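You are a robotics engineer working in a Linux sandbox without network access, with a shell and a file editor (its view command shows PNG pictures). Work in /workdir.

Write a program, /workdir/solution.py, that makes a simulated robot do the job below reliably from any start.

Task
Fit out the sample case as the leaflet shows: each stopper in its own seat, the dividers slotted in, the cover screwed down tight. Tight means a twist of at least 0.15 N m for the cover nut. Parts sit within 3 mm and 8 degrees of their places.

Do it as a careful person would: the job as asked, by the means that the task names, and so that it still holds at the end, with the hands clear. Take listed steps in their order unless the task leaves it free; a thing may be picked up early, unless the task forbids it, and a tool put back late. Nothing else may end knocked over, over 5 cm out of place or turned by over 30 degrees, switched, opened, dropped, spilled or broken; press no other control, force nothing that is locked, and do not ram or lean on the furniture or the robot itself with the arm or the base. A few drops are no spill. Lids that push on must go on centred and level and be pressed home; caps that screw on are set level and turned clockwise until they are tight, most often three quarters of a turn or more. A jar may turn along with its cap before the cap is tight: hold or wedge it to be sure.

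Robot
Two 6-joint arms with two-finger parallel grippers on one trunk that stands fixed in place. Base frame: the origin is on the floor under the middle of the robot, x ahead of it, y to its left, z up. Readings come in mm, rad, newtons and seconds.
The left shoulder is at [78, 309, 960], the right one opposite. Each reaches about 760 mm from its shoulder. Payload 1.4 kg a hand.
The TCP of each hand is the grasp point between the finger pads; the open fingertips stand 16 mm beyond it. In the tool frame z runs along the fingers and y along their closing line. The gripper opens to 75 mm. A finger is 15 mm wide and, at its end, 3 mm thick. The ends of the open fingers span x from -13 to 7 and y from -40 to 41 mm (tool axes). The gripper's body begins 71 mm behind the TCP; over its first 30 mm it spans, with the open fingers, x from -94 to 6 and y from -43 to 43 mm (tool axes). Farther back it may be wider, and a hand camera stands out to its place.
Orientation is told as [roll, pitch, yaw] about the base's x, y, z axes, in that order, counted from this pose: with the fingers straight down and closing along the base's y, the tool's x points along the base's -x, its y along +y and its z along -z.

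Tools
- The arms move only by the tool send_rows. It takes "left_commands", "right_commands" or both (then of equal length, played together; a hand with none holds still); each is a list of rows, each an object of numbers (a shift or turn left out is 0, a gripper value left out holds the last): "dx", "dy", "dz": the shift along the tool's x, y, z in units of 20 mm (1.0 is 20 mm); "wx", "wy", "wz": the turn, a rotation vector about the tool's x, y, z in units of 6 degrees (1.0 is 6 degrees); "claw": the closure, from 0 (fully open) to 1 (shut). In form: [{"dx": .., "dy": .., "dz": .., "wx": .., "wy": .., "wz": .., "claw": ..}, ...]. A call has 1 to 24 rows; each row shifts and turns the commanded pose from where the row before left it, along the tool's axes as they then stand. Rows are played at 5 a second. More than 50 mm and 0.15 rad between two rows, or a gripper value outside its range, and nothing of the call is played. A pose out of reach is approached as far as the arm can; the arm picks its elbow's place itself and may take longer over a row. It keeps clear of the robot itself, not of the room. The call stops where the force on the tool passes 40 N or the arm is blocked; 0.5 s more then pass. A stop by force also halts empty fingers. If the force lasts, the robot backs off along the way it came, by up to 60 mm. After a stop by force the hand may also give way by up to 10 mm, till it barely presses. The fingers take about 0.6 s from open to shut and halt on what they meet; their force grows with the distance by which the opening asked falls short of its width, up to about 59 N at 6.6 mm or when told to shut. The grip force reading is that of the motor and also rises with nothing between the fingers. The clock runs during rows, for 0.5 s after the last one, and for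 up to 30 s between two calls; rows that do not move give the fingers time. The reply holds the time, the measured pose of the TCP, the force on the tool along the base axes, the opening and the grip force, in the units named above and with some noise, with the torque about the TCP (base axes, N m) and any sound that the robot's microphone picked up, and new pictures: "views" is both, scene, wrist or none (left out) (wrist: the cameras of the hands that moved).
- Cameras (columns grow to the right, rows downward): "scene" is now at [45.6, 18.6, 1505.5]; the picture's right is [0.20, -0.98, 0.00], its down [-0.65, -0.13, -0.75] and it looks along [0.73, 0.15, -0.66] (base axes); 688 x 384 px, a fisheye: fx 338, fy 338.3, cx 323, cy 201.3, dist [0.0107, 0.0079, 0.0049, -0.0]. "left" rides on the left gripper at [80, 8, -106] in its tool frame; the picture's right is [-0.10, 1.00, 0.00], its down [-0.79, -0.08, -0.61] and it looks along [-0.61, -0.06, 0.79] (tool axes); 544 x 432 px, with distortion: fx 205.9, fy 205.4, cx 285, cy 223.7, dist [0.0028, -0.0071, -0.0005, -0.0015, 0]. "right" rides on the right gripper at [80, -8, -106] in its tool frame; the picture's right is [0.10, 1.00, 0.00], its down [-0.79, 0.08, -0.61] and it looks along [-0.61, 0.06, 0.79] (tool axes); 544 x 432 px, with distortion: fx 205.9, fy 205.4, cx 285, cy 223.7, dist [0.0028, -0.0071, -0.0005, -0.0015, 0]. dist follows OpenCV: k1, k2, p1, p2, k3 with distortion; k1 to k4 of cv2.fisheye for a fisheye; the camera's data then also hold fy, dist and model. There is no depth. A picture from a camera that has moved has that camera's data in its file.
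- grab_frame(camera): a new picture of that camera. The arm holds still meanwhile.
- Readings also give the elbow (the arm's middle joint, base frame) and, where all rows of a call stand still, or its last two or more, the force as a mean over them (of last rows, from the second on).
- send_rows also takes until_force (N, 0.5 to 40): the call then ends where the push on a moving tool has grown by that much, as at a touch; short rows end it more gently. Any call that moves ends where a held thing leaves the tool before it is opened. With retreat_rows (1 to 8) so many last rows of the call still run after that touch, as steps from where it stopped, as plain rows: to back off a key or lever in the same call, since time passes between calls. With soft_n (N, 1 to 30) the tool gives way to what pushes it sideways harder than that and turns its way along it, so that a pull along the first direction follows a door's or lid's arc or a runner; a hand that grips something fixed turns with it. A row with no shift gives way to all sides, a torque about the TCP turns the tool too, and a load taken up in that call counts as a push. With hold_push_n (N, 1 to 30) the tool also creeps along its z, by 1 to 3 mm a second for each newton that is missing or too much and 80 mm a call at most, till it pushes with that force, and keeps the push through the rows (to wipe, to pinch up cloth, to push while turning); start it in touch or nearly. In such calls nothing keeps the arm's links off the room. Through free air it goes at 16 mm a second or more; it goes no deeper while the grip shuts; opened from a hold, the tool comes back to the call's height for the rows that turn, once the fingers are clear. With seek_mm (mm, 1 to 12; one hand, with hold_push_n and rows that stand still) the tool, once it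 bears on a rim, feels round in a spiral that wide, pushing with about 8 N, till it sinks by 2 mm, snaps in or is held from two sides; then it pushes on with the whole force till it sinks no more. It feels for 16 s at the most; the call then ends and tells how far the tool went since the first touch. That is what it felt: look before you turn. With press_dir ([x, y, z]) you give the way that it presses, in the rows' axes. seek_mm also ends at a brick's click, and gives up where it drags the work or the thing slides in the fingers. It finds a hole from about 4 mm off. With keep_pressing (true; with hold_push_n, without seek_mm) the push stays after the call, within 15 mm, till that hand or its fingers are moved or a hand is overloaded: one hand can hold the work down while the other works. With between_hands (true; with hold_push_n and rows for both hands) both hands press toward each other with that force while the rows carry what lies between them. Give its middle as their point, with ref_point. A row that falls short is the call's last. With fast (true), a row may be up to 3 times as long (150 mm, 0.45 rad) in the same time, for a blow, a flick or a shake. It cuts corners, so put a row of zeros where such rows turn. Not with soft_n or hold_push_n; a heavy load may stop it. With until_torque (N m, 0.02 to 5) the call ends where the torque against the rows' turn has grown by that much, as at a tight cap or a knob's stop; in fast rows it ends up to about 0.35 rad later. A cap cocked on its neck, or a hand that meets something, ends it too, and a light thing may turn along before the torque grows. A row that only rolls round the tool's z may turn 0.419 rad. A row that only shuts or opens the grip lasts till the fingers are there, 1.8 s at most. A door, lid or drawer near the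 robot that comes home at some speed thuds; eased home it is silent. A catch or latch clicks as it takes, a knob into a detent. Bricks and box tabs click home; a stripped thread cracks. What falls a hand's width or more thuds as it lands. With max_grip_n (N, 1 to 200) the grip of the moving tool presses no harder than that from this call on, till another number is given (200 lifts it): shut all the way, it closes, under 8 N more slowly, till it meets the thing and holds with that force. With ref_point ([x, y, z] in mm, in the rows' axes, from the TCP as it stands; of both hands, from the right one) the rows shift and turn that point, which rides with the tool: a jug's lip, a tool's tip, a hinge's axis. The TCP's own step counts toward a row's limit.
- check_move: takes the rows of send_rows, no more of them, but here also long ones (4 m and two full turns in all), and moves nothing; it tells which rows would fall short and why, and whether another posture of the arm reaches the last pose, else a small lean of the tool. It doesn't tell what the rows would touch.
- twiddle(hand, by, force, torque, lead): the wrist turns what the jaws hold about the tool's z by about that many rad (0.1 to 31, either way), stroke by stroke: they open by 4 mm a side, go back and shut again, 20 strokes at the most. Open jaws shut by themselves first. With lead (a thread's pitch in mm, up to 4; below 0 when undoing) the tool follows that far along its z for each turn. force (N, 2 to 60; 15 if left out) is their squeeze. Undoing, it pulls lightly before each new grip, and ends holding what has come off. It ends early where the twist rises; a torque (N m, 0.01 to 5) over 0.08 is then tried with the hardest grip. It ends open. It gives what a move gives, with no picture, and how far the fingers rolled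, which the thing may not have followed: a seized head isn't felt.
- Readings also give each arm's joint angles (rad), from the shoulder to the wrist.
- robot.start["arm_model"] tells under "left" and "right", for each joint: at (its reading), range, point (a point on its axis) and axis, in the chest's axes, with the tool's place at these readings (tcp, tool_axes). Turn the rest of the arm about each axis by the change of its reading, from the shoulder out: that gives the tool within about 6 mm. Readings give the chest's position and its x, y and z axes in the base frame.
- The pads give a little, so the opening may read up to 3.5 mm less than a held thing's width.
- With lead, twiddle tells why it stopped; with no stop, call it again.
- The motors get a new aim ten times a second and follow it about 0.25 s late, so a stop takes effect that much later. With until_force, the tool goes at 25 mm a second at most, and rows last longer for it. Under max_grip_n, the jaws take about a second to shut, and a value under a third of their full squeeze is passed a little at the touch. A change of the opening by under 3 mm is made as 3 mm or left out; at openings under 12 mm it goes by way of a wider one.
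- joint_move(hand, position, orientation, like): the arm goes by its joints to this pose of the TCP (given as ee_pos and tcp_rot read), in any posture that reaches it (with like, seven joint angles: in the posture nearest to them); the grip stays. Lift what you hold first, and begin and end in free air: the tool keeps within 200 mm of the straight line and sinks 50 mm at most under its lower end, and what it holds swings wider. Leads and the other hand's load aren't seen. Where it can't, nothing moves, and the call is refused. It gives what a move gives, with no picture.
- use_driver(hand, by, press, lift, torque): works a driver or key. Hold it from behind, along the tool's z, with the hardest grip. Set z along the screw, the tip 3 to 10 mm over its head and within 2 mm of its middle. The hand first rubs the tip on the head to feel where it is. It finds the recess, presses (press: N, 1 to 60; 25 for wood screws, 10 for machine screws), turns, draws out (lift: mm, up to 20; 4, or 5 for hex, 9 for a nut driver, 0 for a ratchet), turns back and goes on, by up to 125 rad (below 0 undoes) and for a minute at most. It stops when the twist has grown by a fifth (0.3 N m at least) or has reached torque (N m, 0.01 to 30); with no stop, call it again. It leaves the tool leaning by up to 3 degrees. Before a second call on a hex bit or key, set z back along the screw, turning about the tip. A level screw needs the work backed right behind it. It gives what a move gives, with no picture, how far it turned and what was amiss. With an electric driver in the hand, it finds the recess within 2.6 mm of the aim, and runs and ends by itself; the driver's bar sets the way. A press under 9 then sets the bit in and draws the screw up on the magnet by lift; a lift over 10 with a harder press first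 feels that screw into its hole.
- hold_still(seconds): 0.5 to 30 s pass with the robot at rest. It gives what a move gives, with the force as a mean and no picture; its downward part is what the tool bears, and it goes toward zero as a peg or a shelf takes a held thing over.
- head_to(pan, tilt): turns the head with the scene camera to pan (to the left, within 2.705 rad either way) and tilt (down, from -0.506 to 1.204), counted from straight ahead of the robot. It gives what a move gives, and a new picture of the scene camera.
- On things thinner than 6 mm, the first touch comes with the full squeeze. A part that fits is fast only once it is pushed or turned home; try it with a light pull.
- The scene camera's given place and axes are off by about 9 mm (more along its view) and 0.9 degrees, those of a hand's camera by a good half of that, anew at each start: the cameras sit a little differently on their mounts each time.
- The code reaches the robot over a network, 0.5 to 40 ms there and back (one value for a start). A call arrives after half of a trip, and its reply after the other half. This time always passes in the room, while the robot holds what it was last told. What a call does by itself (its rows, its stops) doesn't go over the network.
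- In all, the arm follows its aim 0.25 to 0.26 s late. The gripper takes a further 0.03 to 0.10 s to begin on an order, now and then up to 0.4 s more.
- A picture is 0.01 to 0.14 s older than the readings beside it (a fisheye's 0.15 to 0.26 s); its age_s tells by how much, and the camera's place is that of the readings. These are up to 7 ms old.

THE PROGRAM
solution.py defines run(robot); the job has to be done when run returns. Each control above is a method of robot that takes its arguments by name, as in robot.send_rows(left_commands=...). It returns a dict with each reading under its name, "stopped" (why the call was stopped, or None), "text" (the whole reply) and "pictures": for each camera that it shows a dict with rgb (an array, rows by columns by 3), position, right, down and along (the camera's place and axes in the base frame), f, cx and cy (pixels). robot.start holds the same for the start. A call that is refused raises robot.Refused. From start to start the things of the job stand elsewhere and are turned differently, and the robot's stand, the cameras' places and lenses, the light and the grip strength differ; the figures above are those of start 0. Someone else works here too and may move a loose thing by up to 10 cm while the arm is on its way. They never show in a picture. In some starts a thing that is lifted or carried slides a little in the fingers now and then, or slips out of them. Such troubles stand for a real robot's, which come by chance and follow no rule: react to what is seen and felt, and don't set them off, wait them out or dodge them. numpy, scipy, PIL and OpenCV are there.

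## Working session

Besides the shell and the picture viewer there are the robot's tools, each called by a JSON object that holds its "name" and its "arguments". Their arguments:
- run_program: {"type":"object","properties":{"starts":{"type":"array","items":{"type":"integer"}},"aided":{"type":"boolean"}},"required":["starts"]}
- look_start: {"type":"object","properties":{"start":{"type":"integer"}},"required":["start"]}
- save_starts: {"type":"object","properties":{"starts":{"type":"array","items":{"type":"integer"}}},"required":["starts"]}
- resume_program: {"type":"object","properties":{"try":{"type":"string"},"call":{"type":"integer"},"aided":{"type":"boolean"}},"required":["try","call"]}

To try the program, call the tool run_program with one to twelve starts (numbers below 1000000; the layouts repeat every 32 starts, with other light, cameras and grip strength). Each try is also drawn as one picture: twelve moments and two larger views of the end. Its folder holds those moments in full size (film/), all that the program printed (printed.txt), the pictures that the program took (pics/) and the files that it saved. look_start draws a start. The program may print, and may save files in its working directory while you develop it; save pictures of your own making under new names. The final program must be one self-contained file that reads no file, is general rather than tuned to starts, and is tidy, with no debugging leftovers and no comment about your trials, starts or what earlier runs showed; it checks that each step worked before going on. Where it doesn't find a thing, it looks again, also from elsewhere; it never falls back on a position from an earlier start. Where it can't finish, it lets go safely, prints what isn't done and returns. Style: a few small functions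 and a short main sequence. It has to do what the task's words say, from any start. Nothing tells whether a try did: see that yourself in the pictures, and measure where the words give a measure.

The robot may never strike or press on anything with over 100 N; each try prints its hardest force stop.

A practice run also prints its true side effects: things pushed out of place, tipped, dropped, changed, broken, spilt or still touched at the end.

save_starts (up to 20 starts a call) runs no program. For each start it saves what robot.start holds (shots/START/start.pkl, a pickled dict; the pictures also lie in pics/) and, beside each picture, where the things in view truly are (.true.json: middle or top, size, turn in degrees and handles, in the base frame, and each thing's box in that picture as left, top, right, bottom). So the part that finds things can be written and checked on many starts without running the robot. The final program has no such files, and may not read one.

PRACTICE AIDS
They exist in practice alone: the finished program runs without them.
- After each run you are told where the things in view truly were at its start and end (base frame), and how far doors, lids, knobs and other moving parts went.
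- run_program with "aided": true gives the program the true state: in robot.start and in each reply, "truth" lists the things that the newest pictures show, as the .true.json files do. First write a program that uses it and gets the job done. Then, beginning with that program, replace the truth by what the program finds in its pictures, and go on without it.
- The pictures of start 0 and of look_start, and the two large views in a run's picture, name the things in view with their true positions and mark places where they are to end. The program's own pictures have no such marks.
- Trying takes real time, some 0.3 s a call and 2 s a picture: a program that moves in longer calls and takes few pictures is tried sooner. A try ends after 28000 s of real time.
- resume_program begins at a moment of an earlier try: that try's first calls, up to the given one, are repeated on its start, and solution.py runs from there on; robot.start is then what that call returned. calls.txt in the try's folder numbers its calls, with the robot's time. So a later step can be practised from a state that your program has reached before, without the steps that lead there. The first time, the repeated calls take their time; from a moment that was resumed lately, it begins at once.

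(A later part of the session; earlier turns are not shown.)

```bash
cd /workdir && wc src/*.py
```

```text
  118   592  4071 src/10_arm.py
  327  2369 17937 src/20_vision.py
  136  1097  7405 src/30_models.py
  191  1269 10059 src/40_motion.py
  242  1575 13493 src/50_bench.py
  714  4486 35738 src/60_steps.py
 1728 11388 88703 total
```

```bash
cd /workdir && cat src/10_arm.py src/20_vision.py
```

```text
from contextlib import suppress
from functools import cache
from itertools import accumulate, chain, product, takewhile

import cv2
import numpy as np
from scipy.ndimage import gaussian_filter1d
from scipy.optimize import least_squares
from scipy.spatial import ConvexHull
from scipy.spatial.transform import Rotation

TABLE = 740.0
DOWN = np.diag([-1.0, 1.0, -1.0])
UP = np.array([0.0, 0, 1])


class Trouble(Exception):
    """A step that could not be done."""


def frame(p=(0, 0, 0), R=np.eye(3)):
    T = np.eye(4)
    T[:3, :3], T[:3, 3] = R, p
    return T


def turn(v):
    return cv2.Rodrigues(np.asarray(v, float))[0]


def angle(R):
    return Rotation.from_matrix(R[:3, :3]).as_rotvec()


def flat(x, y, z, yaw=0.0):
    return frame((x, y, z), turn((0, 0, np.radians(yaw))))


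def turns(yaws):
    return [flat(0, 0, 0, yaw) for yaw in yaws]


def heading(v):
    return np.degrees(np.arctan2(v[1], v[0]))


def put(T, points):
    return np.asarray(points, float) @ T[:3, :3].T + T[:3, 3]


def moved(T, shift):
    return frame(T[:3, 3] + shift, T[:3, :3])


def tool(p, azimuth, lean, roll=0.0):
    """The hand at p, its fingers leaning from straight down toward the azimuth."""
    R = turn((0, 0, np.radians(azimuth))) @ turn((0, -np.radians(lean), 0)) @ DOWN
    return frame(p, R @ turn((0, 0, -np.radians(roll))))


def tips_at(p, azimuth, lean):
    """The hand with the lower edge of its fingertips level with p, and their middle over it."""
    return tool(p + 5.5 * np.sin(np.radians(lean)) * UP, azimuth, lean) @ frame((0, 0, -16))


def between(A, B, s):
    return frame(A[:3, 3] + s * (B[:3, 3] - A[:3, 3]), A[:3, :3] @ turn(s * angle(A[:3, :3].T @ B[:3, :3])))


inv = np.linalg.inv
norm = np.linalg.norm


# ---------------------------------------------------------------- the arms' geometry

UPPER, FORE, CROOK, WRIST, TOOL = 264.0, np.hypot(60, 245), np.arctan2(60, 245), 74.0, np.array([44, 0, 166.2])
LOW, HIGH = np.array([-2.5, -1.5, 0.45, -1.5, 0.07, -2.02]), np.array([2.5, 2.0, 3.0, 1.5, 3.07, 2.02])


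class Linkage:
    """The geometry of one arm. The left one is the right one's mirror image."""

    def __init__(self, side):
        self.side, self.sign = side, 1 if side == "right" else -1
        self.base = np.array([60, -300 * self.sign, 960.0])

    def links(self, q):
        s = self.sign
        steps = [(self.base, (0, 0, s * q[0])), ((20, 0, 0), (0, q[1], 0)), ((0, 0, UPPER), (0, q[2], 0)),
                 ((-60, 0, 245), (0, q[3], 0)), ((0, 0, WRIST), (s * (q[4] - np.pi / 2), 0, 0)),
                 ((0, 0, 0), (0, 0, s * q[5])), (TOOL, (0, 0, 0))]
        return list(accumulate((frame(p, turn(v)) for p, v in steps), np.matmul))

    def fk(self, q):
        return self.links(q)[-1]

    def jacobian(self, q, point=None):
        *links, tcp = self.links(q)
        axes = [T[:3, k] * s for T, k, s in zip(links, (2, 1, 1, 1, 0, 2), (self.sign, 1, 1, 1, self.sign, self.sign))]
        arms = (tcp[:3, 3] if point is None else point) - np.array(links)[:, :3, 3]
        return np.vstack([np.cross(axes, arms).T, np.transpose(axes)])

    def ik(self, T):
        """Joint angles for a pose; too far a pose gives an elbow angle below its limit."""
        x, y, z = T[:3, 3] - T[:3, :3] @ TOOL - self.base
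        swing = np.arctan2(y, x)
        R = turn((0, 0, -swing)) @ T[:3, :3]
        pitch, wag, roll = np.arctan2(R[0, 2], R[2, 2]) % (2 * np.pi), -np.arcsin(R[1, 2]), np.arctan2(R[1, 0], R[1, 1])
        r, z = np.hypot(x, y) - 20 - WRIST * np.sin(pitch), z - WRIST * np.cos(pitch)
        bend = np.arccos(np.clip((r * r + z * z - UPPER ** 2 - FORE ** 2) / (2 * UPPER * FORE), -1, 1))
        lift = np.arctan2(r, z) - np.arctan2(FORE * np.sin(bend), UPPER + FORE * np.cos(bend))
        elbow = bend + CROOK
        return np.array([self.sign * swing, lift, elbow, pitch - lift - elbow, self.sign * wag + np.pi / 2, self.sign * roll])

    @staticmethod
    def slack(q):
        """How far the joints stay from their limits, in rad."""
        return min((q - LOW).min(), (HIGH - q).min())


# ---------------------------------------------------------------- seeing
# Things are unions of convex bodies. Their outlines are fitted to the colour edges of a picture.

COLOURS = dict(table=(196, 180, 142), wood=(105, 58, 38), felt=(28, 56, 38), slot=(55, 30, 20), brass=(170, 120, 35),
               board=(56, 55, 60), cork=(190, 135, 85), pale=(200, 160, 110), brown=(135, 80, 45),
               black=(26, 24, 24), ply=(195, 148, 88), steel=(105, 98, 92), hand=(62, 60, 60),
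               glass=(180, 175, 150), haze=(118, 116, 108), other=(90, 80, 70))
NAMES = list(COLOURS)


def tone(rgb):
    """Brightness and two hues, in which shading counts for little."""
    return np.log(np.asarray(rgb, np.float32) + 10) @ np.float32([[0.12, 0.8, 0.3], [0.12, -0.8, 0.3], [0.12, 0, -0.6]])


TONES = tone([COLOURS[name] for name in NAMES])


class Body:
    def __init__(self, points, colour, trust=1.0):
        hull = ConvexHull(points)
        self.corners, self.colour, self.trust = hull.points[hull.vertices], NAMES.index(colour), trust
        self.middle = (self.corners.min(0) + self.corners.max(0)) / 2
        self.radius = norm(self.corners - self.middle, axis=1).max()
        self.planes = np.unique(hull.equations.round(6), axis=0)
        pairs = [(i, j, np.delete(hull.simplices[i], k)) for i, row in enumerate(hull.neighbors)
                 for k, j in enumerate(row) if i < j and hull.equations[i, :3] @ hull.equations[j, :3] < 0.99999]
        self.faces = hull.equations[[(i, j) for i, j, _ in pairs]]
        self.edges = hull.points[[ends for _, _, ends in pairs]]

    def outline(self, eye):
        facing = self.faces[..., :3] @ eye + self.faces[..., 3] > 0
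        return self.edges[facing[:, 0] != facing[:, 1]]

    def hit(self, eye, rays):
        """How far each ray goes before it meets the body."""
        far = np.full(len(rays), np.inf)
        to = self.middle - eye
        near = np.flatnonzero(to @ to - (rays @ to) ** 2 < self.radius ** 2)
        slope = rays[near] @ self.planes[:, :3].T + 1e-12
        cross = -(self.planes[:, :3] @ eye + self.planes[:, 3]) / slope
        enter, leave = np.where(slope < 0, cross, 0).max(1), np.where(slope > 0, cross, np.inf).min(1)
        far[near] = np.where(enter < leave, enter, np.inf)
        return far


class Thing:
    """A rigid thing. It may ride on another one, its base: a stopper on the tray, a nut in the hand."""

    def __init__(self, name, bodies, **traits):
        self.name, self.bodies, self.base, self.local = name, bodies, None, np.eye(4)
        self.seen, self.match, self.round, self.astray, self.play, self.home = 0.0, 0.0, False, False, None, None
        self.__dict__.update(traits)

    pose = property(lambda self: self.base.pose @ self.local if self.base else self.local)
    place = property(lambda self: self.pose[:3, 3])
    yaw = property(lambda self: heading(self.pose[:3, 0]))
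    corners = property(lambda self: np.vstack([body.corners for body in self.bodies]))

    def at(self, pose):
        self.local = inv(self.base.pose) @ pose if self.base else pose
        return self

    def on(self, base, local=None, play=None):
        """Lets the thing ride on a base; play is the spread of its pose there, if it sits loosely."""
        pose = self.pose if local is None else base.pose @ local
        self.base, self.play = base, play
        return self.at(pose)

    def rides(self, other):
        return self is other or bool(self.base) and self.base.rides(other)

    def doubt(self, mm):
        """The spread of a shift by that much over its base, and of a turn that moves its outline as far.
        A thing that has gone astray may also lie askew on something."""
        yaw = 0 if self.round else min(np.degrees(mm / norm(self.corners[:, :2], axis=1).max()), 4)
        up = np.abs(self.pose[2, :3])
        return spread(mm - 0.6 * mm * up, 3 * (1 - self.axis)) if self.astray else on_table(mm, yaw)

    def gap(self, points):
        """About how near the points come to the thing; below 0 if one is inside."""
        local, corners = put(inv(self.pose), points), self.corners
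        local = local[np.all((local > corners.min(0) - 30) & (local < corners.max(0) + 30), 1)]
        return min((local @ b.planes[:, :3].T + b.planes[:, 3]).max(1).min(initial=30) for b in self.bodies)


class View:
    """A picture, and the pose of its camera."""

    def __init__(self, picture, pose=None):
        self.data, self.rgb = picture, picture["rgb"].astype(np.float32)
        axes = np.transpose([picture[k] for k in ("right", "down", "along")])
        self.pose = frame(picture["position"], turn(angle(axes))) if pose is None else pose
        self.tones = cv2.GaussianBlur(tone(self.rgb), (0, 0), 0.7)
        if picture["model"] == "fisheye":       # the head's camera is the paler one
            self.tones *= np.float32([1.2, 1.65, 1.65])

    def pixels(self, points):
        c, (k1, k2, k3, k4, *_) = put(inv(self.pose), points), self.data["dist"]
        x, y = np.moveaxis(c[..., :2] / np.maximum(c[..., 2:], 1.0), -1, 0)
        r2 = np.clip(x * x + y * y, 1e-12, 5)
        if self.data["model"] == "fisheye":
            t = np.arctan(np.sqrt(r2))
            k = t * (1 + k1 * t ** 2 + k2 * t ** 4 + k3 * t ** 6 + k4 * t ** 8) / np.sqrt(r2)
            x, y = x * k, y * k
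        else:
            k = 1 + k1 * r2 + k2 * r2 ** 2
            x, y = x * k + 2 * k3 * x * y + k4 * (r2 + 2 * x * x), y * k + k3 * (r2 + 2 * y * y) + 2 * k4 * x * y
        return np.stack([self.data["f"] * x + self.data["cx"], self.data["fy"] * y + self.data["cy"]], -1)

    def sample(self, image, uv):
        uv = uv.astype(np.float32)
        return cv2.remap(image, uv[..., 0], uv[..., 1], cv2.INTER_CUBIC, borderMode=cv2.BORDER_REPLICATE)

    def cast(self, things, points):
        """For the ray to each point: the number of the first body met, and its distance."""
        rays = points - self.pose[:3, 3]
        rays /= norm(rays, axis=1)[:, None]
        far = np.array([body.hit(put(inv(t.pose), self.pose[:3, 3]), rays @ t.pose[:3, :3])
                        for t in things for body in t.bodies])
        return np.where(np.isfinite(far.min(0)), far.argmin(0), -1), far.min(0)

    def colours(self, things, points):
        """What is expected in the direction of each point."""
        palette = np.array([body.colour for t in things for body in t.bodies] + [NAMES.index("other")])
        return palette[self.cast(things, points.reshape(-1, 3))[0]].reshape(points.shape[:-1])

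    def shows(self, points):
        uv, size = self.pixels(points), np.array(self.rgb.shape[1::-1])
        return np.all((uv > 4) & (uv < size - 5), -1) & (put(inv(self.pose), points)[..., 2] > 20)

    def outlines(self, things, wanted, gap=3.0):
        """Points on the visible outlines of the wanted things, with what is expected at either side."""
        eye, f, found = self.pose[:3, 3], self.data["f"], []
        bodies = [(t, body) for t in things for body in t.bodies]
        for number, (thing, body) in enumerate(bodies):
            if thing in wanted and body.trust:
                ends = put(thing.pose, body.outline(put(inv(thing.pose), eye)))
                depth = norm(ends - eye, axis=2)[..., None]
                rays = (ends - eye) / depth
                length = np.r_[0, np.cumsum(norm(rays[:, 1] - rays[:, 0], axis=1))] * f
                at = np.arange(gap / 2, length[-1], gap)
                edge = np.searchsorted(length, at) - 1
                share = ((at - length[edge]) / np.diff(length)[edge])[:, None]
                weights = np.stack([1 - share, share], 1) / depth[edge]
                points = (ends[edge] * weights).sum(1) / weights.sum(1)
                out = np.cross(points - eye, ends[edge, 1] - ends[edge, 0])
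                out *= (np.sign(out @ (eye - put(thing.pose, body.middle))) / norm(out, axis=1))[:, None]
                found.append(np.c_[points, out, np.full(len(at), number)])
        found = np.vstack(found)
        found = found[self.shows(found[:, :3])]
        points, out, number = found[:, :3], found[:, 3:6], found[:, 6].astype(int)
        far = norm(points - eye, axis=1)
        nudge = out * (far / f)[:, None]
        first, depth = self.cast(things, np.vstack([points + k * nudge for k in (-0.2, -1.2, 0.4, 1.8)]))
        first, depth = first.reshape(4, -1), depth.reshape(4, -1)
        colours = np.array([body.colour for _, body in bodies] + [NAMES.index("other")])[first]
        good = (first[0] == number) & (colours[1] == colours[0]) & (colours[2] == colours[3]) \
            & (colours[2] != colours[0]) & (depth[2:].min(0) > far - 0.04 * far)
        owners = np.array([wanted.index(t) if t in wanted else -1 for t, _ in bodies])
        trust = np.array([body.trust for _, body in bodies])
        return points[good], out[good], owners[number[good]], trust[number[good]], colours[0, good], colours[2, good]

    def edges(self, points, out, inside, outside, reach):
        """How like the expected edge the picture is, at each whole pixel across the outline.
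        Shade and sheen can turn an edge's brightness round, so any edge counts a little unless its hues speak against it."""
        uv = self.pixels(points)
        along = self.pixels(points + np.cross(out, points - self.pose[:3, 3]) * 0.002) - uv
        along /= norm(along, axis=1)[:, None]
        normal = along[:, ::-1] * [1, -1]
        normal *= np.sign(((self.pixels(points + 0.3 * out) - uv) * normal).sum(1))[:, None]
        line = uv[:, None] + normal[:, None] * np.arange(-reach - 1, reach + 2)[:, None]
        tones = np.mean([self.sample(self.tones, line + k * along[:, None]) for k in (-1.5, 0, 1.5)], 0)
        change, wanted = tones[:, 2:] - tones[:, :-2], (TONES[outside] - TONES[inside])[:, None]
        size, step = norm(wanted, axis=2), norm(change, axis=2)
        rise = np.maximum((change * wanted).sum(2) / size, 0) ** 2 / (step + 1e-3)
        against = np.minimum((change * wanted)[..., 1:].sum(2) / (norm(wanted[..., 1:], axis=2) + 0.1), 0)
        return uv, normal, np.maximum(peaks(rise / (0.3 * size + 0.02)), 0.4 * peaks(np.maximum(step + 1.5 * against, 0) / 0.06))

    def sharpen(self, uv, normal, offset):
        """The edge near each offset, to a fraction of a pixel."""
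        steps = np.arange(-2.5, 2.6, 0.5)
        rgb = self.sample(self.rgb, uv[:, None] + normal[:, None] * (offset[:, None] + steps)[..., None])
        slope = np.einsum("nlc,nc->nl", rgb[:, 2:] - rgb[:, :-2], rgb[:, -2] - rgb[:, 1])
        weight = np.maximum(slope - 0.5 * slope.max(1)[:, None], 0) + 1e-6
        return offset + weight @ steps[1:-1] / weight.sum(1)


def peaks(rows):
    """Near 1 where a row has a local maximum above 1."""
    highest = np.maximum(rows, np.maximum(np.roll(rows, 1, 1), np.roll(rows, -1, 1)))
    return np.tanh(rows ** 2) * (rows / (highest + 1e-6)) ** 3


def twist(v):
    return frame(v[:3], turn(v[3:]))


def spread(mm, degrees):
    return np.r_[np.broadcast_to(mm, 3), np.radians(np.broadcast_to(degrees, 3))]


def on_table(mm, degrees):
    return spread((mm, mm, 0), (0, 0, degrees))


def fit(view, things, loose, wanted=None, hand=None, sway=np.zeros(6)):
    """Moves the loose things ({thing: spread}), and sways the camera along with its hand,
    until the outlines of the wanted things lie on the picture's edges. Tells what share of them does."""
    wanted = list(wanted or loose)
    scale = np.concatenate([sway] + list(loose.values()))
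    free, pivot = np.flatnonzero(scale), frame((hand or view).pose[:3, 3])
    camera, grip, starts = view.pose, hand and hand.pose, [thing.local for thing in loose]

    def apply(x):
        v = np.zeros(len(scale))
        v[free] = x * scale[free]
        shift = pivot @ twist(v[:6]) @ inv(pivot)
        view.pose = shift @ camera
        if hand:
            hand.at(shift @ grip)
        for thing, start, own in zip(loose, starts, v[6:].reshape(-1, 6)):
            thing.local = start @ twist(own)

    def slopes(points, out, owner, uv, normal):
        pull = out * (((view.pixels(points + 0.1 * out) - uv) * normal).sum(1) / 0.1)[:, None]
        movers = [(pivot, -1.0 * np.array([not t.rides(hand) for t in wanted]))]
        movers += [(thing.pose, np.array([t.rides(thing) for t in wanted])) for thing in loose]
        parts = [np.c_[pull @ T[:3, :3], np.cross(points - T[:3, 3], pull) @ T[:3, :3]] * follows[owner, None]
                 for T, follows in movers]
        return (np.hstack(parts) * scale)[:, free]

    x, rng = np.zeros(len(free)), np.random.default_rng(0)
    for stage in range(4):
        points, out, owner, trust, inside, outside = view.outlines(things, wanted, 3.0 if stage else 4.0)
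        if len(points) < 6:
            apply(0 * x)
            for thing in wanted:
                thing.seen = thing.match = 0.0
            return 0.0
        uv, normal, _ = view.edges(points, out, inside, outside, 0)
        J = slopes(points, out, owner, uv, normal)
        doubt = max(np.percentile(norm(J, axis=1), 80) / (1, 3.5, 99, 99)[stage], 1.0)
        reach = int(min(2.5 * doubt + 3, 60))
        score = view.edges(points, out, inside, outside, reach)[2]
        if stage < 2:
            x = x + search(score * trust[:, None], J, x, doubt, 1 / (1, 3.5)[stage], rng)
        else:
            close = score * np.exp(-(np.arange(-reach, reach + 1) / 2.5) ** 2)
            offset, weight = view.sharpen(uv, normal, close.argmax(1) - reach), close.max(1) * trust
            step = np.zeros(len(x))
            for width in (2.0, 1.2, 0.8, 0.6, 0.6):
                w = weight / (1 + ((offset - J @ step) / width) ** 2) ** 2
                info = (J.T * w) @ J + np.eye(len(x))
                step = np.linalg.solve(info, (J.T * w) @ offset - x)
            x = x + step
        apply(x)
    hits = (close.max(1) > 0.25) & (np.abs(offset - J @ step) < 1.2)
    for k, thing in enumerate(wanted):
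        thing.seen = trust[owner == k].sum()
        thing.match = (trust * hits)[owner == k].sum() / (thing.seen + 3)
    telling = np.abs(J) / np.abs(J).max(0).clip(1e-9) * trust[:, None]
    weakest = ((hits @ telling + 0.5) / (telling.sum(0) + 1)).min()
    log("      m %.2f w %.2f" % (hits @ trust / (trust.sum() + 3), weakest))  # DEV
    return (hits @ trust / (trust.sum() + 3) + weakest) / 2


def search(score, J, x, doubt, width, rng):
    """The step that puts most outline points on edges: tries many, then narrows down around the best."""
    reach, rows = score.shape[1] // 2, np.arange(len(score))
    best = np.zeros((1, len(x)))
    for blur in np.geomspace(max(doubt / 3, 0.8), 0.8, 6):
        soft = np.tanh(gaussian_filter1d(score, blur, axis=1, mode="constant") * blur * 2)
        soft[:, [0, -1]] = 0
        if len(best) == 1:
            tries = rng.normal(size=(1500, len(x))) * 1.2 * width
        else:
            shape = np.linalg.cholesky(inv(J.T @ J / len(J) / blur ** 2 * len(x) / 2 + np.eye(len(x)) * 4 / width ** 2))
            tries = np.repeat(best, 50, 0) + rng.normal(size=(50 * len(best), len(x))) @ shape.T
        tries = np.vstack([best, tries])
        at = np.clip(np.rint(tries @ J.T).astype(int) + reach, 0, 2 * reach)
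        worth = soft[rows, at].sum(1) - (0.5 + 0.002 * len(rows)) * ((x + tries) ** 2).sum(1)
        best = tries[np.argsort(-worth)[:12]]
    return best[0]


def grid(centre, half, step, z):
    xs, ys = (c + np.arange(-(h // step), h // step + 1) * step for c, h in zip(centre, np.broadcast_to(half, 2)))
    return np.stack(np.broadcast_arrays(xs[:, None], ys[None], z), -1)


def likeness(view, things, points):
    """How like each known colour the picture is at the points, the light being judged by the table."""
    table = grid((600, 0), (200, 560), 12, TABLE)
    table = table[view.shows(table) & (view.colours(things, table) == NAMES.index("table"))]
    tint = np.median(view.sample(view.tones, view.pixels(table[None]))[0], 0) - TONES[0] if len(table) else 0
    off = (view.sample(view.tones, view.pixels(points)) - tint)[..., None, :] - TONES
    return np.float32(1 / (1 + ((off / (0.13, 0.13, 0.13)) ** 2).sum(-1)))


def spot(view, things, thing, centre, half, stances, z=TABLE, count=1):
    """The poses in an area at which a thing, and what rides on it, best explains the picture's colours."""
    parts, others = [t for t in things if t.rides(thing)], [t for t in things if not t.rides(thing)]
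    size = max(norm(put(inv(thing.pose) @ t.pose, t.corners), axis=1).max() for t in parts) + 30
    step, before = min(size / 22, 5.0), thing.local
    patch, area = grid(centre, size, step, z), grid(centre, np.add(half, size), step, z)
    like, behind = likeness(view, others, area), view.colours(others, area)
    open_ = np.float32(view.shows(area) & (behind != NAMES.index("hand")))
    explained = np.take_along_axis(like, behind[..., None], -1)[..., 0]
    mean = lambda image, mask: cv2.matchTemplate(image * open_, np.float32(mask / mask.sum()), cv2.TM_CCORR)
    scores = []
    for stance in stances:
        thing.at(flat(*centre[:2], z) @ stance)
        labels = view.colours(parts, patch)
        inside = ~np.isin(labels, (NAMES.index("other"), NAMES.index("glass")))
        rim = cv2.dilate(np.uint8(inside), np.ones((7, 7))) > cv2.dilate(np.uint8(inside), np.ones((3, 3)))
        gain = sum(mean(like[..., k] - explained, labels == k) * np.mean(labels[inside] == k) for k in set(labels[inside]))
        scores.append(gain + 0.5 * mean(explained - 0.6, rim))
    thing.local, scores, found = before, np.array(scores), []
    places = area[len(patch) // 2:, len(patch) // 2:][:scores.shape[1], :scores.shape[2]]
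    for _ in range(count):
        k, i, j = np.unravel_index(scores.argmax(), scores.shape)
        found.append((scores[k, i, j], flat(*places[i, j]) @ stances[k]))
        scores[:, norm(places - places[i, j], axis=2) < 24] = -1
    return found
```

```bash
cd /workdir && cat src/30_models.py src/40_motion.py
```

```text
# ---------------------------------------------------------------- what the things are like (mm)
# A thing's origin is the middle of its foot. The case's x is its short axis; a divider's x is its normal.
# The stances of a small thing are the ways in which it can come to lie.

FLOOR, WALL, STUD_TOP, BOARD, SHEET = 8.4, 46.4, 60.3, 8.0, 3.0
RING, BOX = 4.0, 10.0       # the heights of the seats' rims
PITCH, TIGHT = 0.8, 0.15    # the studs' thread, and the twist that a nut must have (N m)
STUDS = [(x, y) for y in (158, -158) for x in (55, -55)]
SLOTS = (90, 30, -30, -90)
RACK_PLACES = (-54, -18, 18, 54)


def block(xs, ys, zs, colour, bevel=0.2, trust=1.0):
    corners = np.array([(x, y, z) for x in xs for y in ys for z in zs], float)
    inward = -np.sign(corners - corners.mean(0)) * bevel
    return Body(np.vstack([corners + inward * keep for keep in 1 - np.eye(3)]), colour, trust)


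def drum(foot, top, zs, colour, pose=np.eye(4), trust=1.0, bevel=0.9, sides=24):
    """A cylinder or cone about z, from its diameters."""
    profile = [(foot / 2 - bevel, zs[0]), (foot / 2, zs[0] + bevel), (top / 2, zs[1] - bevel), (top / 2 - bevel, zs[1])]
    around = np.arange(sides) * 2 * np.pi / sides
    return Body(put(pose, [(r * np.cos(a), r * np.sin(a), z) for r, z in profile for a in around]), colour, trust)


def make_table():
    return Thing("table", [block((340, 1000), (-600, 600), (TABLE - 30, TABLE), "table", trust=0)])


def make_tray():
    return Thing("tray", [block((-69.5, 69.5), (-124.3, 124.3), (0, BOARD), "board", 0.7)])


def make_case(stoppers):
    bodies = [block((-78, 78), (-166, 166), (0, FLOOR - 0.1), "wood", 1.1),
              block((-68, 68), (-148, 148), (2, FLOOR), "felt", 0.01, 0)]
    for s in (-1, 1):
        bodies += [block((s * 72, s * 78), (-166, 166), (FLOOR - 2, WALL), "wood", 0.6),
                   block((-78, 78), (s * 152, s * 166), (FLOOR - 2, WALL), "wood", 0.6),
                   block((s * 68, s * 73), (-152, 152), (FLOOR - 0.3, WALL), "wood"),
                   block((-72, 72), (s * 148, s * 153), (FLOOR - 0.3, WALL), "wood"),
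                   block((-2.4, 2.4), (s * 147.9, s * 149), (FLOOR, WALL - 3), "slot", 0.01, 0.5)]
        bodies += [block((s * 67.9, s * 69), (y - 2.4, y + 2.4), (FLOOR, WALL - 3), "slot", 0.01, 0.5) for y in SLOTS]
    for stopper in stoppers:
        (x, y, _), rim = stopper.corners.max(0) + 3.5, (FLOOR - 1, FLOOR + (RING if stopper.round else BOX))
        body = drum(2 * x, 2 * x, rim, "felt", bevel=0.1) if stopper.round else block((-x, x), (-y, y), rim, "felt")
        bodies.append(Body(body.corners + stopper.seat[:3, 3] - FLOOR * UP, "felt", 0))
    return Thing("case", bodies)


def make_stud():
    return Thing("stud", [drum(4.8, 4.8, (-1, STUD_TOP - WALL), "brass", sides=12)], round=True)


def lying_cork(name, length, width, colour, home, seat):
    body = drum(width, width, (-length / 2, length / 2), colour, frame((0, 0, width / 2), turn((0, np.pi / 2, 0))))
    return Thing(name, [body], width=width, hold=width / 2 - 4, axis=np.eye(3)[0], stances=turns(range(-90, 90, 15)),
                 home=flat(-36, home, BOARD), seat=flat(-35, seat, FLOOR))


def upright_stopper(name, foot, top, height, home, seat, head=0, colour="cork"):
    bodies = [drum(foot, foot, (0, head), colour), drum(top, top, (head - 1, height), "pale")] if head else \
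        [drum(foot, top, (0, height), colour)]
    toppled = frame((0, height / 2, foot / 2), turn((np.pi / 2 + 0.4 * (foot - top) / height, 0, 0)))
    return Thing(name, bodies, width=top if head else (foot + top) / 2, hold=max(head + 3.5, height - 18), round=True,
                 axis=UP, stances=[np.eye(4)] + [T @ toppled for T in turns(range(0, 360, 20))],
                 home=flat(36, home, BOARD), seat=flat(35, seat, FLOOR))


def make_stoppers():
    """In the leaflet's order: the lying corks, then the upright stoppers."""
    return [lying_cork("long wine cork", 53.8, 25, "pale", -51, 120),
            lying_cork("natural wine cork", 44.8, 24, "cork", 102, 60),
            lying_cork("fat sparkling cork", 47.8, 30, "cork", -102, 0),
            lying_cork("dark granule cork", 43.6, 23, "brown", 51, -60),
            lying_cork("short wine cork", 32.8, 22, "cork", 0, -120),
            upright_stopper("plastic-top stopper", 28.5, 19.5, 31.5, 0, 120, 12.2, "black"),
            upright_stopper("wood-top stopper", 33.6, 19.5, 33.7, -102, 60, 14.4, "wood"),
            upright_stopper("jar bung", 40, 35.7, 25.4, 102, 0),
            upright_stopper("metal-top stopper", 30.5, 19.5, 32.6, 51, -60, 13.4, "brass"),
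            upright_stopper("tapered flask cork", 22, 18.3, 33.1, -51, -120)]


def make_rack(name, half, clip, places):
    clips = [block((x + s * 2.5, x + s * 8.3), (y - 8, y + 8), (BOARD - 1, 19.7), "black", 0.7)
             for x in places for s in (-1, 1) for y in (-clip, clip)]
    return Thing(name, [block((-half[0], half[0]), (-half[1], half[1]), (0, BOARD), "steel", 0.7)] + clips,
                 clips=np.array(list(product(places, (-clip, clip), [0]))))


def make_long_divider():
    ends = [-151.5] + [y + s * 2.4 for y in SLOTS[::-1] for s in (-1, 1)] + [151.5]
    bodies = [block((-2, 2), ys, (0, 37), "ply") for ys in zip(ends[::2], ends[1::2])]
    return Thing("long divider", bodies + [block((-2, 2), (-151.5, 151.5), (0, 18.5), "ply")],
                 width=4, half=151.5, hold=112)


def make_short_divider():
    bodies = [block((-2, 2), (s * 2.4, s * 71.5), (0, 37), "ply") for s in (-1, 1)]
    return Thing("short divider", bodies + [block((-2, 2), (-71.5, 71.5), (18.5, 37), "ply")],
                 width=4, half=71.5, hold=40)


def make_cover(colour="glass"):
    return Thing("cover", [block((-8, 8), (-30, 30), (SHEET, 25.1), "wood", 3),
                           block((-78, 78), (-166.2, 166.2), (0, SHEET), colour)], width=16, seat=flat(0, 0, WALL))


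def make_nut():
    return Thing("cover nut", [drum(25.3, 25.3, (2.8, 11), "brass", bevel=0.7), drum(14, 14, (0, 4), "brass", trust=0),
                               drum(6.6, 6.6, (10, 11.02), "slot", trust=0.5, bevel=0.01, sides=12)],
                 width=25.3, round=True, axis=UP, stances=[np.eye(4)])


FINGER = [(16, -5.2, 0, 2.8), (2.5, -18.9, 0.3, 5.2), (-10.2, -28, 0.6, 7.5), (-45, -65, 4, 21.8), (-62, -80, 3, 27)]


@cache
def hand_bodies(opening):
    """FINGER gives sections along the tool's z: the far edge's x, and the y of the inner and the outer face."""
    bodies = [Body([(x, s * (y + opening / 2), z) for z, far, *ys in FINGER[a:b] for x in (5.5, far) for y in ys], "hand", trust)
              for s in (-1, 1) for a, b, trust in ((0, 3, 1), (2, 4, 1), (3, 5, 0))]
    return bodies + [block((-94, 9), (-62, 62), (-120, -57), "hand", trust=0)]


@cache
def hand_points(opening):
    """Points all over the fingers, the palm and the camera's housing."""
    zs = np.r_[16:-20:-3, -20:-63:-7]
    far, inner, outer = (np.interp(-zs, [-row[0] for row in FINGER], [row[k] for row in FINGER]) for k in (1, 2, 3))
    points = [np.c_[5.5 + (far - 5.5) * share, s * (y + opening / 2), zs]
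              for share in (0, 0.33, 0.67, 1) for y in (inner, outer) for s in (-1, 1)]
    palm = [(x, y, z) for x in (-94, -40, 9) for y in (-55, 0, 55) for z in (-62, -100)]
    return np.vstack(points + [palm, np.array(list(np.ndindex(2, 2, 2))) * [34, 54, 34] + [68, -27, -130]])


# ---------------------------------------------------------------- moving an arm with soft, sticky joints

LAG = np.array([4.5, 21, 14, 11, 9, 8]) / 1000      # how far a sliding joint trails its command
BIAS = np.array([0, -2, -2, -2, 0, 0]) / 1000       # the command that leaves a joint unloaded
STICK = np.array([10, 27, 17, 13, 10, 12]) / 1000   # the short pulse that just makes a joint slip
STIFFNESS = np.array([80, 80, 80, 10, 10, 10]) * 1000.0
CLEAR = TABLE + 115                                 # the height at which a hand passes over everything
HIGH_UP = TABLE + 200                               # the same, should a divider hang down from the fingers


class Arm(Linkage):
    """The hand is truly at drift @ fk(q + offsets) @ tip, and its camera at hand @ eye."""

    def __init__(self, robot, side):
        super().__init__(side)
        self.robot, self.hand = robot, Thing("hand", [])
        self.offsets, self.tip, self.drift = np.zeros(6), np.eye(4), np.eye(4)
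        self.stick, self.q, self.backlash = np.array([STICK, STICK]), np.zeros(6), np.zeros(6)
        self.read(robot.start)
        self.eye = inv(self.reading) @ View(robot.start["pictures"][side]).pose
        self.sync()

    pose = property(lambda self: self.hand.pose)

    def true(self, q):
        return self.drift @ self.fk(q + self.backlash + self.offsets) @ self.tip

    def solve(self, T):
        return self.ik(inv(self.drift) @ T @ inv(self.tip)) - self.offsets - self.backlash

    def room(self, T):
        return self.slack(self.solve(T))

    def facing(self, p, lean, roll=0.0):
        return tool(p, heading(p - self.base), lean, self.sign * roll)

    def over(self, p, lean=0, roll=0.0, ahead=0.0):
        """The hand at p, or that far behind it, leaning outward by at least that much and by as much as it takes to reach."""
        poses = [self.facing(p, more, roll) @ frame((0, 0, -ahead)) for more in range(lean, 58, 2)]
        return next((T for T in poses if self.room(T) > 0.2), poses[-1])

    def lifted(self, T, mm):
        """The pose raised by the shoulder alone, which takes no more reach."""
        return self.true(self.solve(T) - [0, mm / norm(T[:2, 3] - self.base[:2]), 0, 0, 0, 0])

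    def read(self, reply):
        R = Rotation.from_euler("xyz", reply[self.side + "_tcp_rot"]).as_matrix() @ DOWN
        self.reading, self.opening = frame(reply[self.side + "_ee_pos"], R), reply[self.side + "_grip_width"]
        before, self.q, self.reply = self.q, self.ik(self.reading), reply
        self.backlash[0] = np.clip(self.backlash[0] + before[0] - self.q[0], -0.0025, 0.0025)
        self.hand.at(self.true(self.q)).bodies = hand_bodies(round(self.opening, 1))

    def view(self):
        return View(self.robot.grab_frame(camera=self.side)["pictures"][self.side], self.pose @ self.eye)

    def sync(self):
        """Makes the commanded pose known, by commanding the present one outright."""
        self.aim = self.reading
        rpy = Rotation.from_matrix(self.aim[:3, :3] @ DOWN).as_euler("xyz")
        with suppress(self.robot.Refused):
            self.read(self.robot.joint_move(hand=self.side, position=self.aim[:3, 3].tolist(), orientation=rpy.tolist()))

    def send(self, rows, **options):
        for k in range(0, len(rows), 24):
            self.read(self.robot.send_rows(**{self.side + "_commands": rows[k:k + 24]}, **options))
            if self.reply["stopped"]:
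                why = self.reply["stopped"]
                self.sync()
                raise Trouble(f"the {self.side} arm was stopped: {why}")

    def play(self, commands, **options):
        """Plays joint commands, one a row."""
        rows = []
        for q in commands:
            start, goal = self.aim, self.fk(np.clip(q, LOW - 0.05, HIGH + 0.03))
            whole = inv(start) @ goal
            n = int(max(norm(whole[:3, 3]) / 48, norm(angle(whole)) / 0.14)) + 1
            for k in range(n):
                pose = between(start, goal, (k + 1) / n)
                step, self.aim = inv(self.aim) @ pose, pose
                values = np.r_[step[:3, 3] / 20, np.degrees(angle(step)) / 6].tolist()
                rows.append(dict(zip(("dx", "dy", "dz", "wx", "wy", "wz"), values)))
        self.send(rows, **options)

    def jaws(self, opening, force=200):
        self.send([{"claw": float(np.clip(1 - opening / 75, 0, 1))}], max_grip_n=force)

    def follow(self, path, push=0.0, **options):
        """Follows joint angles, commanding ahead by what friction holds back, and pushing down with that force."""
        way = np.clip(np.diff(np.vstack([self.q, path]), axis=0) / 0.004, -1, 1)
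        commands = list(path + BIAS + way * LAG - [self.jacobian(q)[2] * push / STIFFNESS for q in path])
        self.play(commands + commands[-1:], **options)

    def line(self, goals, step):
        path, start = [], self.pose
        for goal in goals:
            whole = inv(start) @ goal
            n = int(max(norm(whole[:3, 3]), 300 * norm(angle(whole))) / step) + 1
            path += [self.solve(between(start, goal, (k + 1) / n)) for k in range(n)]
            start = goal

    def glide(self, *goals, step=15.0, **options):
        path = self.line(goals, step)
        if min(map(self.slack, path)) < -0.03:
            raise Trouble(f"the {self.side} arm can't reach {goals[-1][:3, 3].round()}")
        self.follow(path, **options)
        if norm((self.pose - goals[-1])[:3, 3]) > 50:
            raise Trouble(f"the {self.side} arm is held up")

    def raised(self, T, z):
        """The pose lifted to at least that height, and leant outward and drawn in if it takes that."""
        T, outward = moved(T, UP * max(z - T[2, 3], 0)), flat(0, 0, 0, heading(T[:3, 3] - self.base))
        poses = [frame(T[:3, 3] - 100 * lean * outward[:3, 0], turn(-lean * outward[:3, 1]) @ T[:3, :3])
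                 for lean in np.arange(0, 0.4, 0.02)]
        return next((P for P in poses if self.room(P) > 0.02), T)

    def travel(self, goal, clear=CLEAR, step=35.0):
        """Goes up, across and down."""
        self.drift = np.eye(4)
        self.sync()
        across = start, end = self.raised(self.pose, clear), self.raised(goal, clear)
        if min(map(self.slack, self.line(across, step))) < 0:
            across = [self.raised(self.true(q), clear) for q in np.linspace(self.solve(start), self.solve(end), 12)]
        self.glide(*across, goal, step=step)

    def rest(self, x=300):
        goal = self.facing(np.array([x, -480 * self.sign, 950]), 10)
        if norm(goal[:3, 3] - self.pose[:3, 3]) > 40:
            self.travel(goal, HIGH_UP)

    def landing(self, goal, marks, joints):
        """Where the marks (points that ride with the hand) would land if only these joints moved:
        the joint angles, the sideways miss in mm and the tilt in degrees."""
        q = self.q.copy()
        for _ in range(4):
            T = self.true(q)
            J = np.array([self.jacobian(q + self.offsets, p) for p in put(T, marks)])
            miss, tilt = put(goal, marks) - put(T, marks), angle(goal @ inv(T))
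            rows = np.vstack([*J[:, :2], *0.2 * J[:, 2:3], 30 * J[:, 2].mean(0), 15 * J[0, 3:]])
            wants = np.r_[miss[:, :2].ravel(), 0.2 * miss[:, 2], 30 * miss[:, 2].mean(), 15 * tilt]
            q[joints] += np.linalg.lstsq(rows[:, joints], wants)[0]
        return q, norm(miss[:, :2], axis=1).max(), np.degrees(norm(tilt))

    def nudge(self, change):
        """Moves joints a little by a short pulse, and learns how much of it their friction takes."""
        start, way, size = self.q, np.sign(change), np.abs(change)
        side = (way > 0).astype(int), range(6)
        pulse = start + BIAS + way * (self.stick[side] + size + np.minimum(size * [0.6, 0, 0.2, 0.6, 0.6, 0.6], 0.007))
        self.play([pulse, pulse, start + BIAS + change])
        short = way * np.clip(start + change - self.q, -0.006, 0.006)
        self.stick[side] = np.clip(self.stick[side] + 0.5 * short, 0.4 * STICK, 2 * STICK)
        log("    nudge", change * 1000, (self.q - start) * 1000)  # DEV

    def height(self, goal, marks):
        return (put(self.pose, marks) - put(goal, marks))[:, 2].mean()

    def poise(self, goal, marks, within, above=0.0, tilt=1.2):
        """Sets the hand that far above the goal, such that lowering the shoulder alone lands the marks on it."""
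        play = 1.2 + 0.25 * above
        levers = np.array([500, 500, 500, 240, 170, 44 + norm(marks, axis=1).max()])
        for _ in range(16):
            _, miss, lean = self.landing(goal, marks, [1])
            log("   poise %.2f %.2f h %.1f" % (miss, lean, self.height(goal, marks)))  # DEV
            if miss < within and lean < 1.5 * tilt and abs(self.height(goal, marks) - above) < play:
                return True
            q, miss, lean = self.landing(goal, marks, [1, 3, 4, 5])
            if miss > 0.6 * within or lean > tilt:
                q = self.solve(goal)
            change = q - self.q - [0, above / norm(goal[:2, 3] - self.base[:2]), 0, 0, 0, 0]
            self.nudge(change * (np.abs(change) * levers > [0.7, 0.7 * play, 2, 0.4 * within, 0.3 * within, 0.3 * within]))
        return False

    def lower(self, goal, marks, beyond=0.0):
        """Lowers the shoulder alone to that far beyond the goal. Tells how high above the goal the marks stay."""
        q, start = self.landing(moved(goal, -beyond * UP), marks, [1])[0], self.q
        steps = int(abs(q[1] - start[1]) / 0.008) + 1
        way = np.sign(q - start) * (LAG + STICK) / 2
        self.play([start + (q - start) * min(k / steps, 1) + way + BIAS for k in range(1, steps + 2)])
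        return self.height(goal, marks)

    def press(self, force, point):
        """Bears down on what lies under the point."""
        load = self.jacobian(self.q + self.offsets, point)[2] * -force / STIFFNESS
        push = self.q + BIAS + [0, LAG[1], 0, 0, 0, 0]
        self.play([push + load * share for share in (0.3, 0.7, 1, 1)])

    def relax(self):
        self.play([self.q + BIAS])
```

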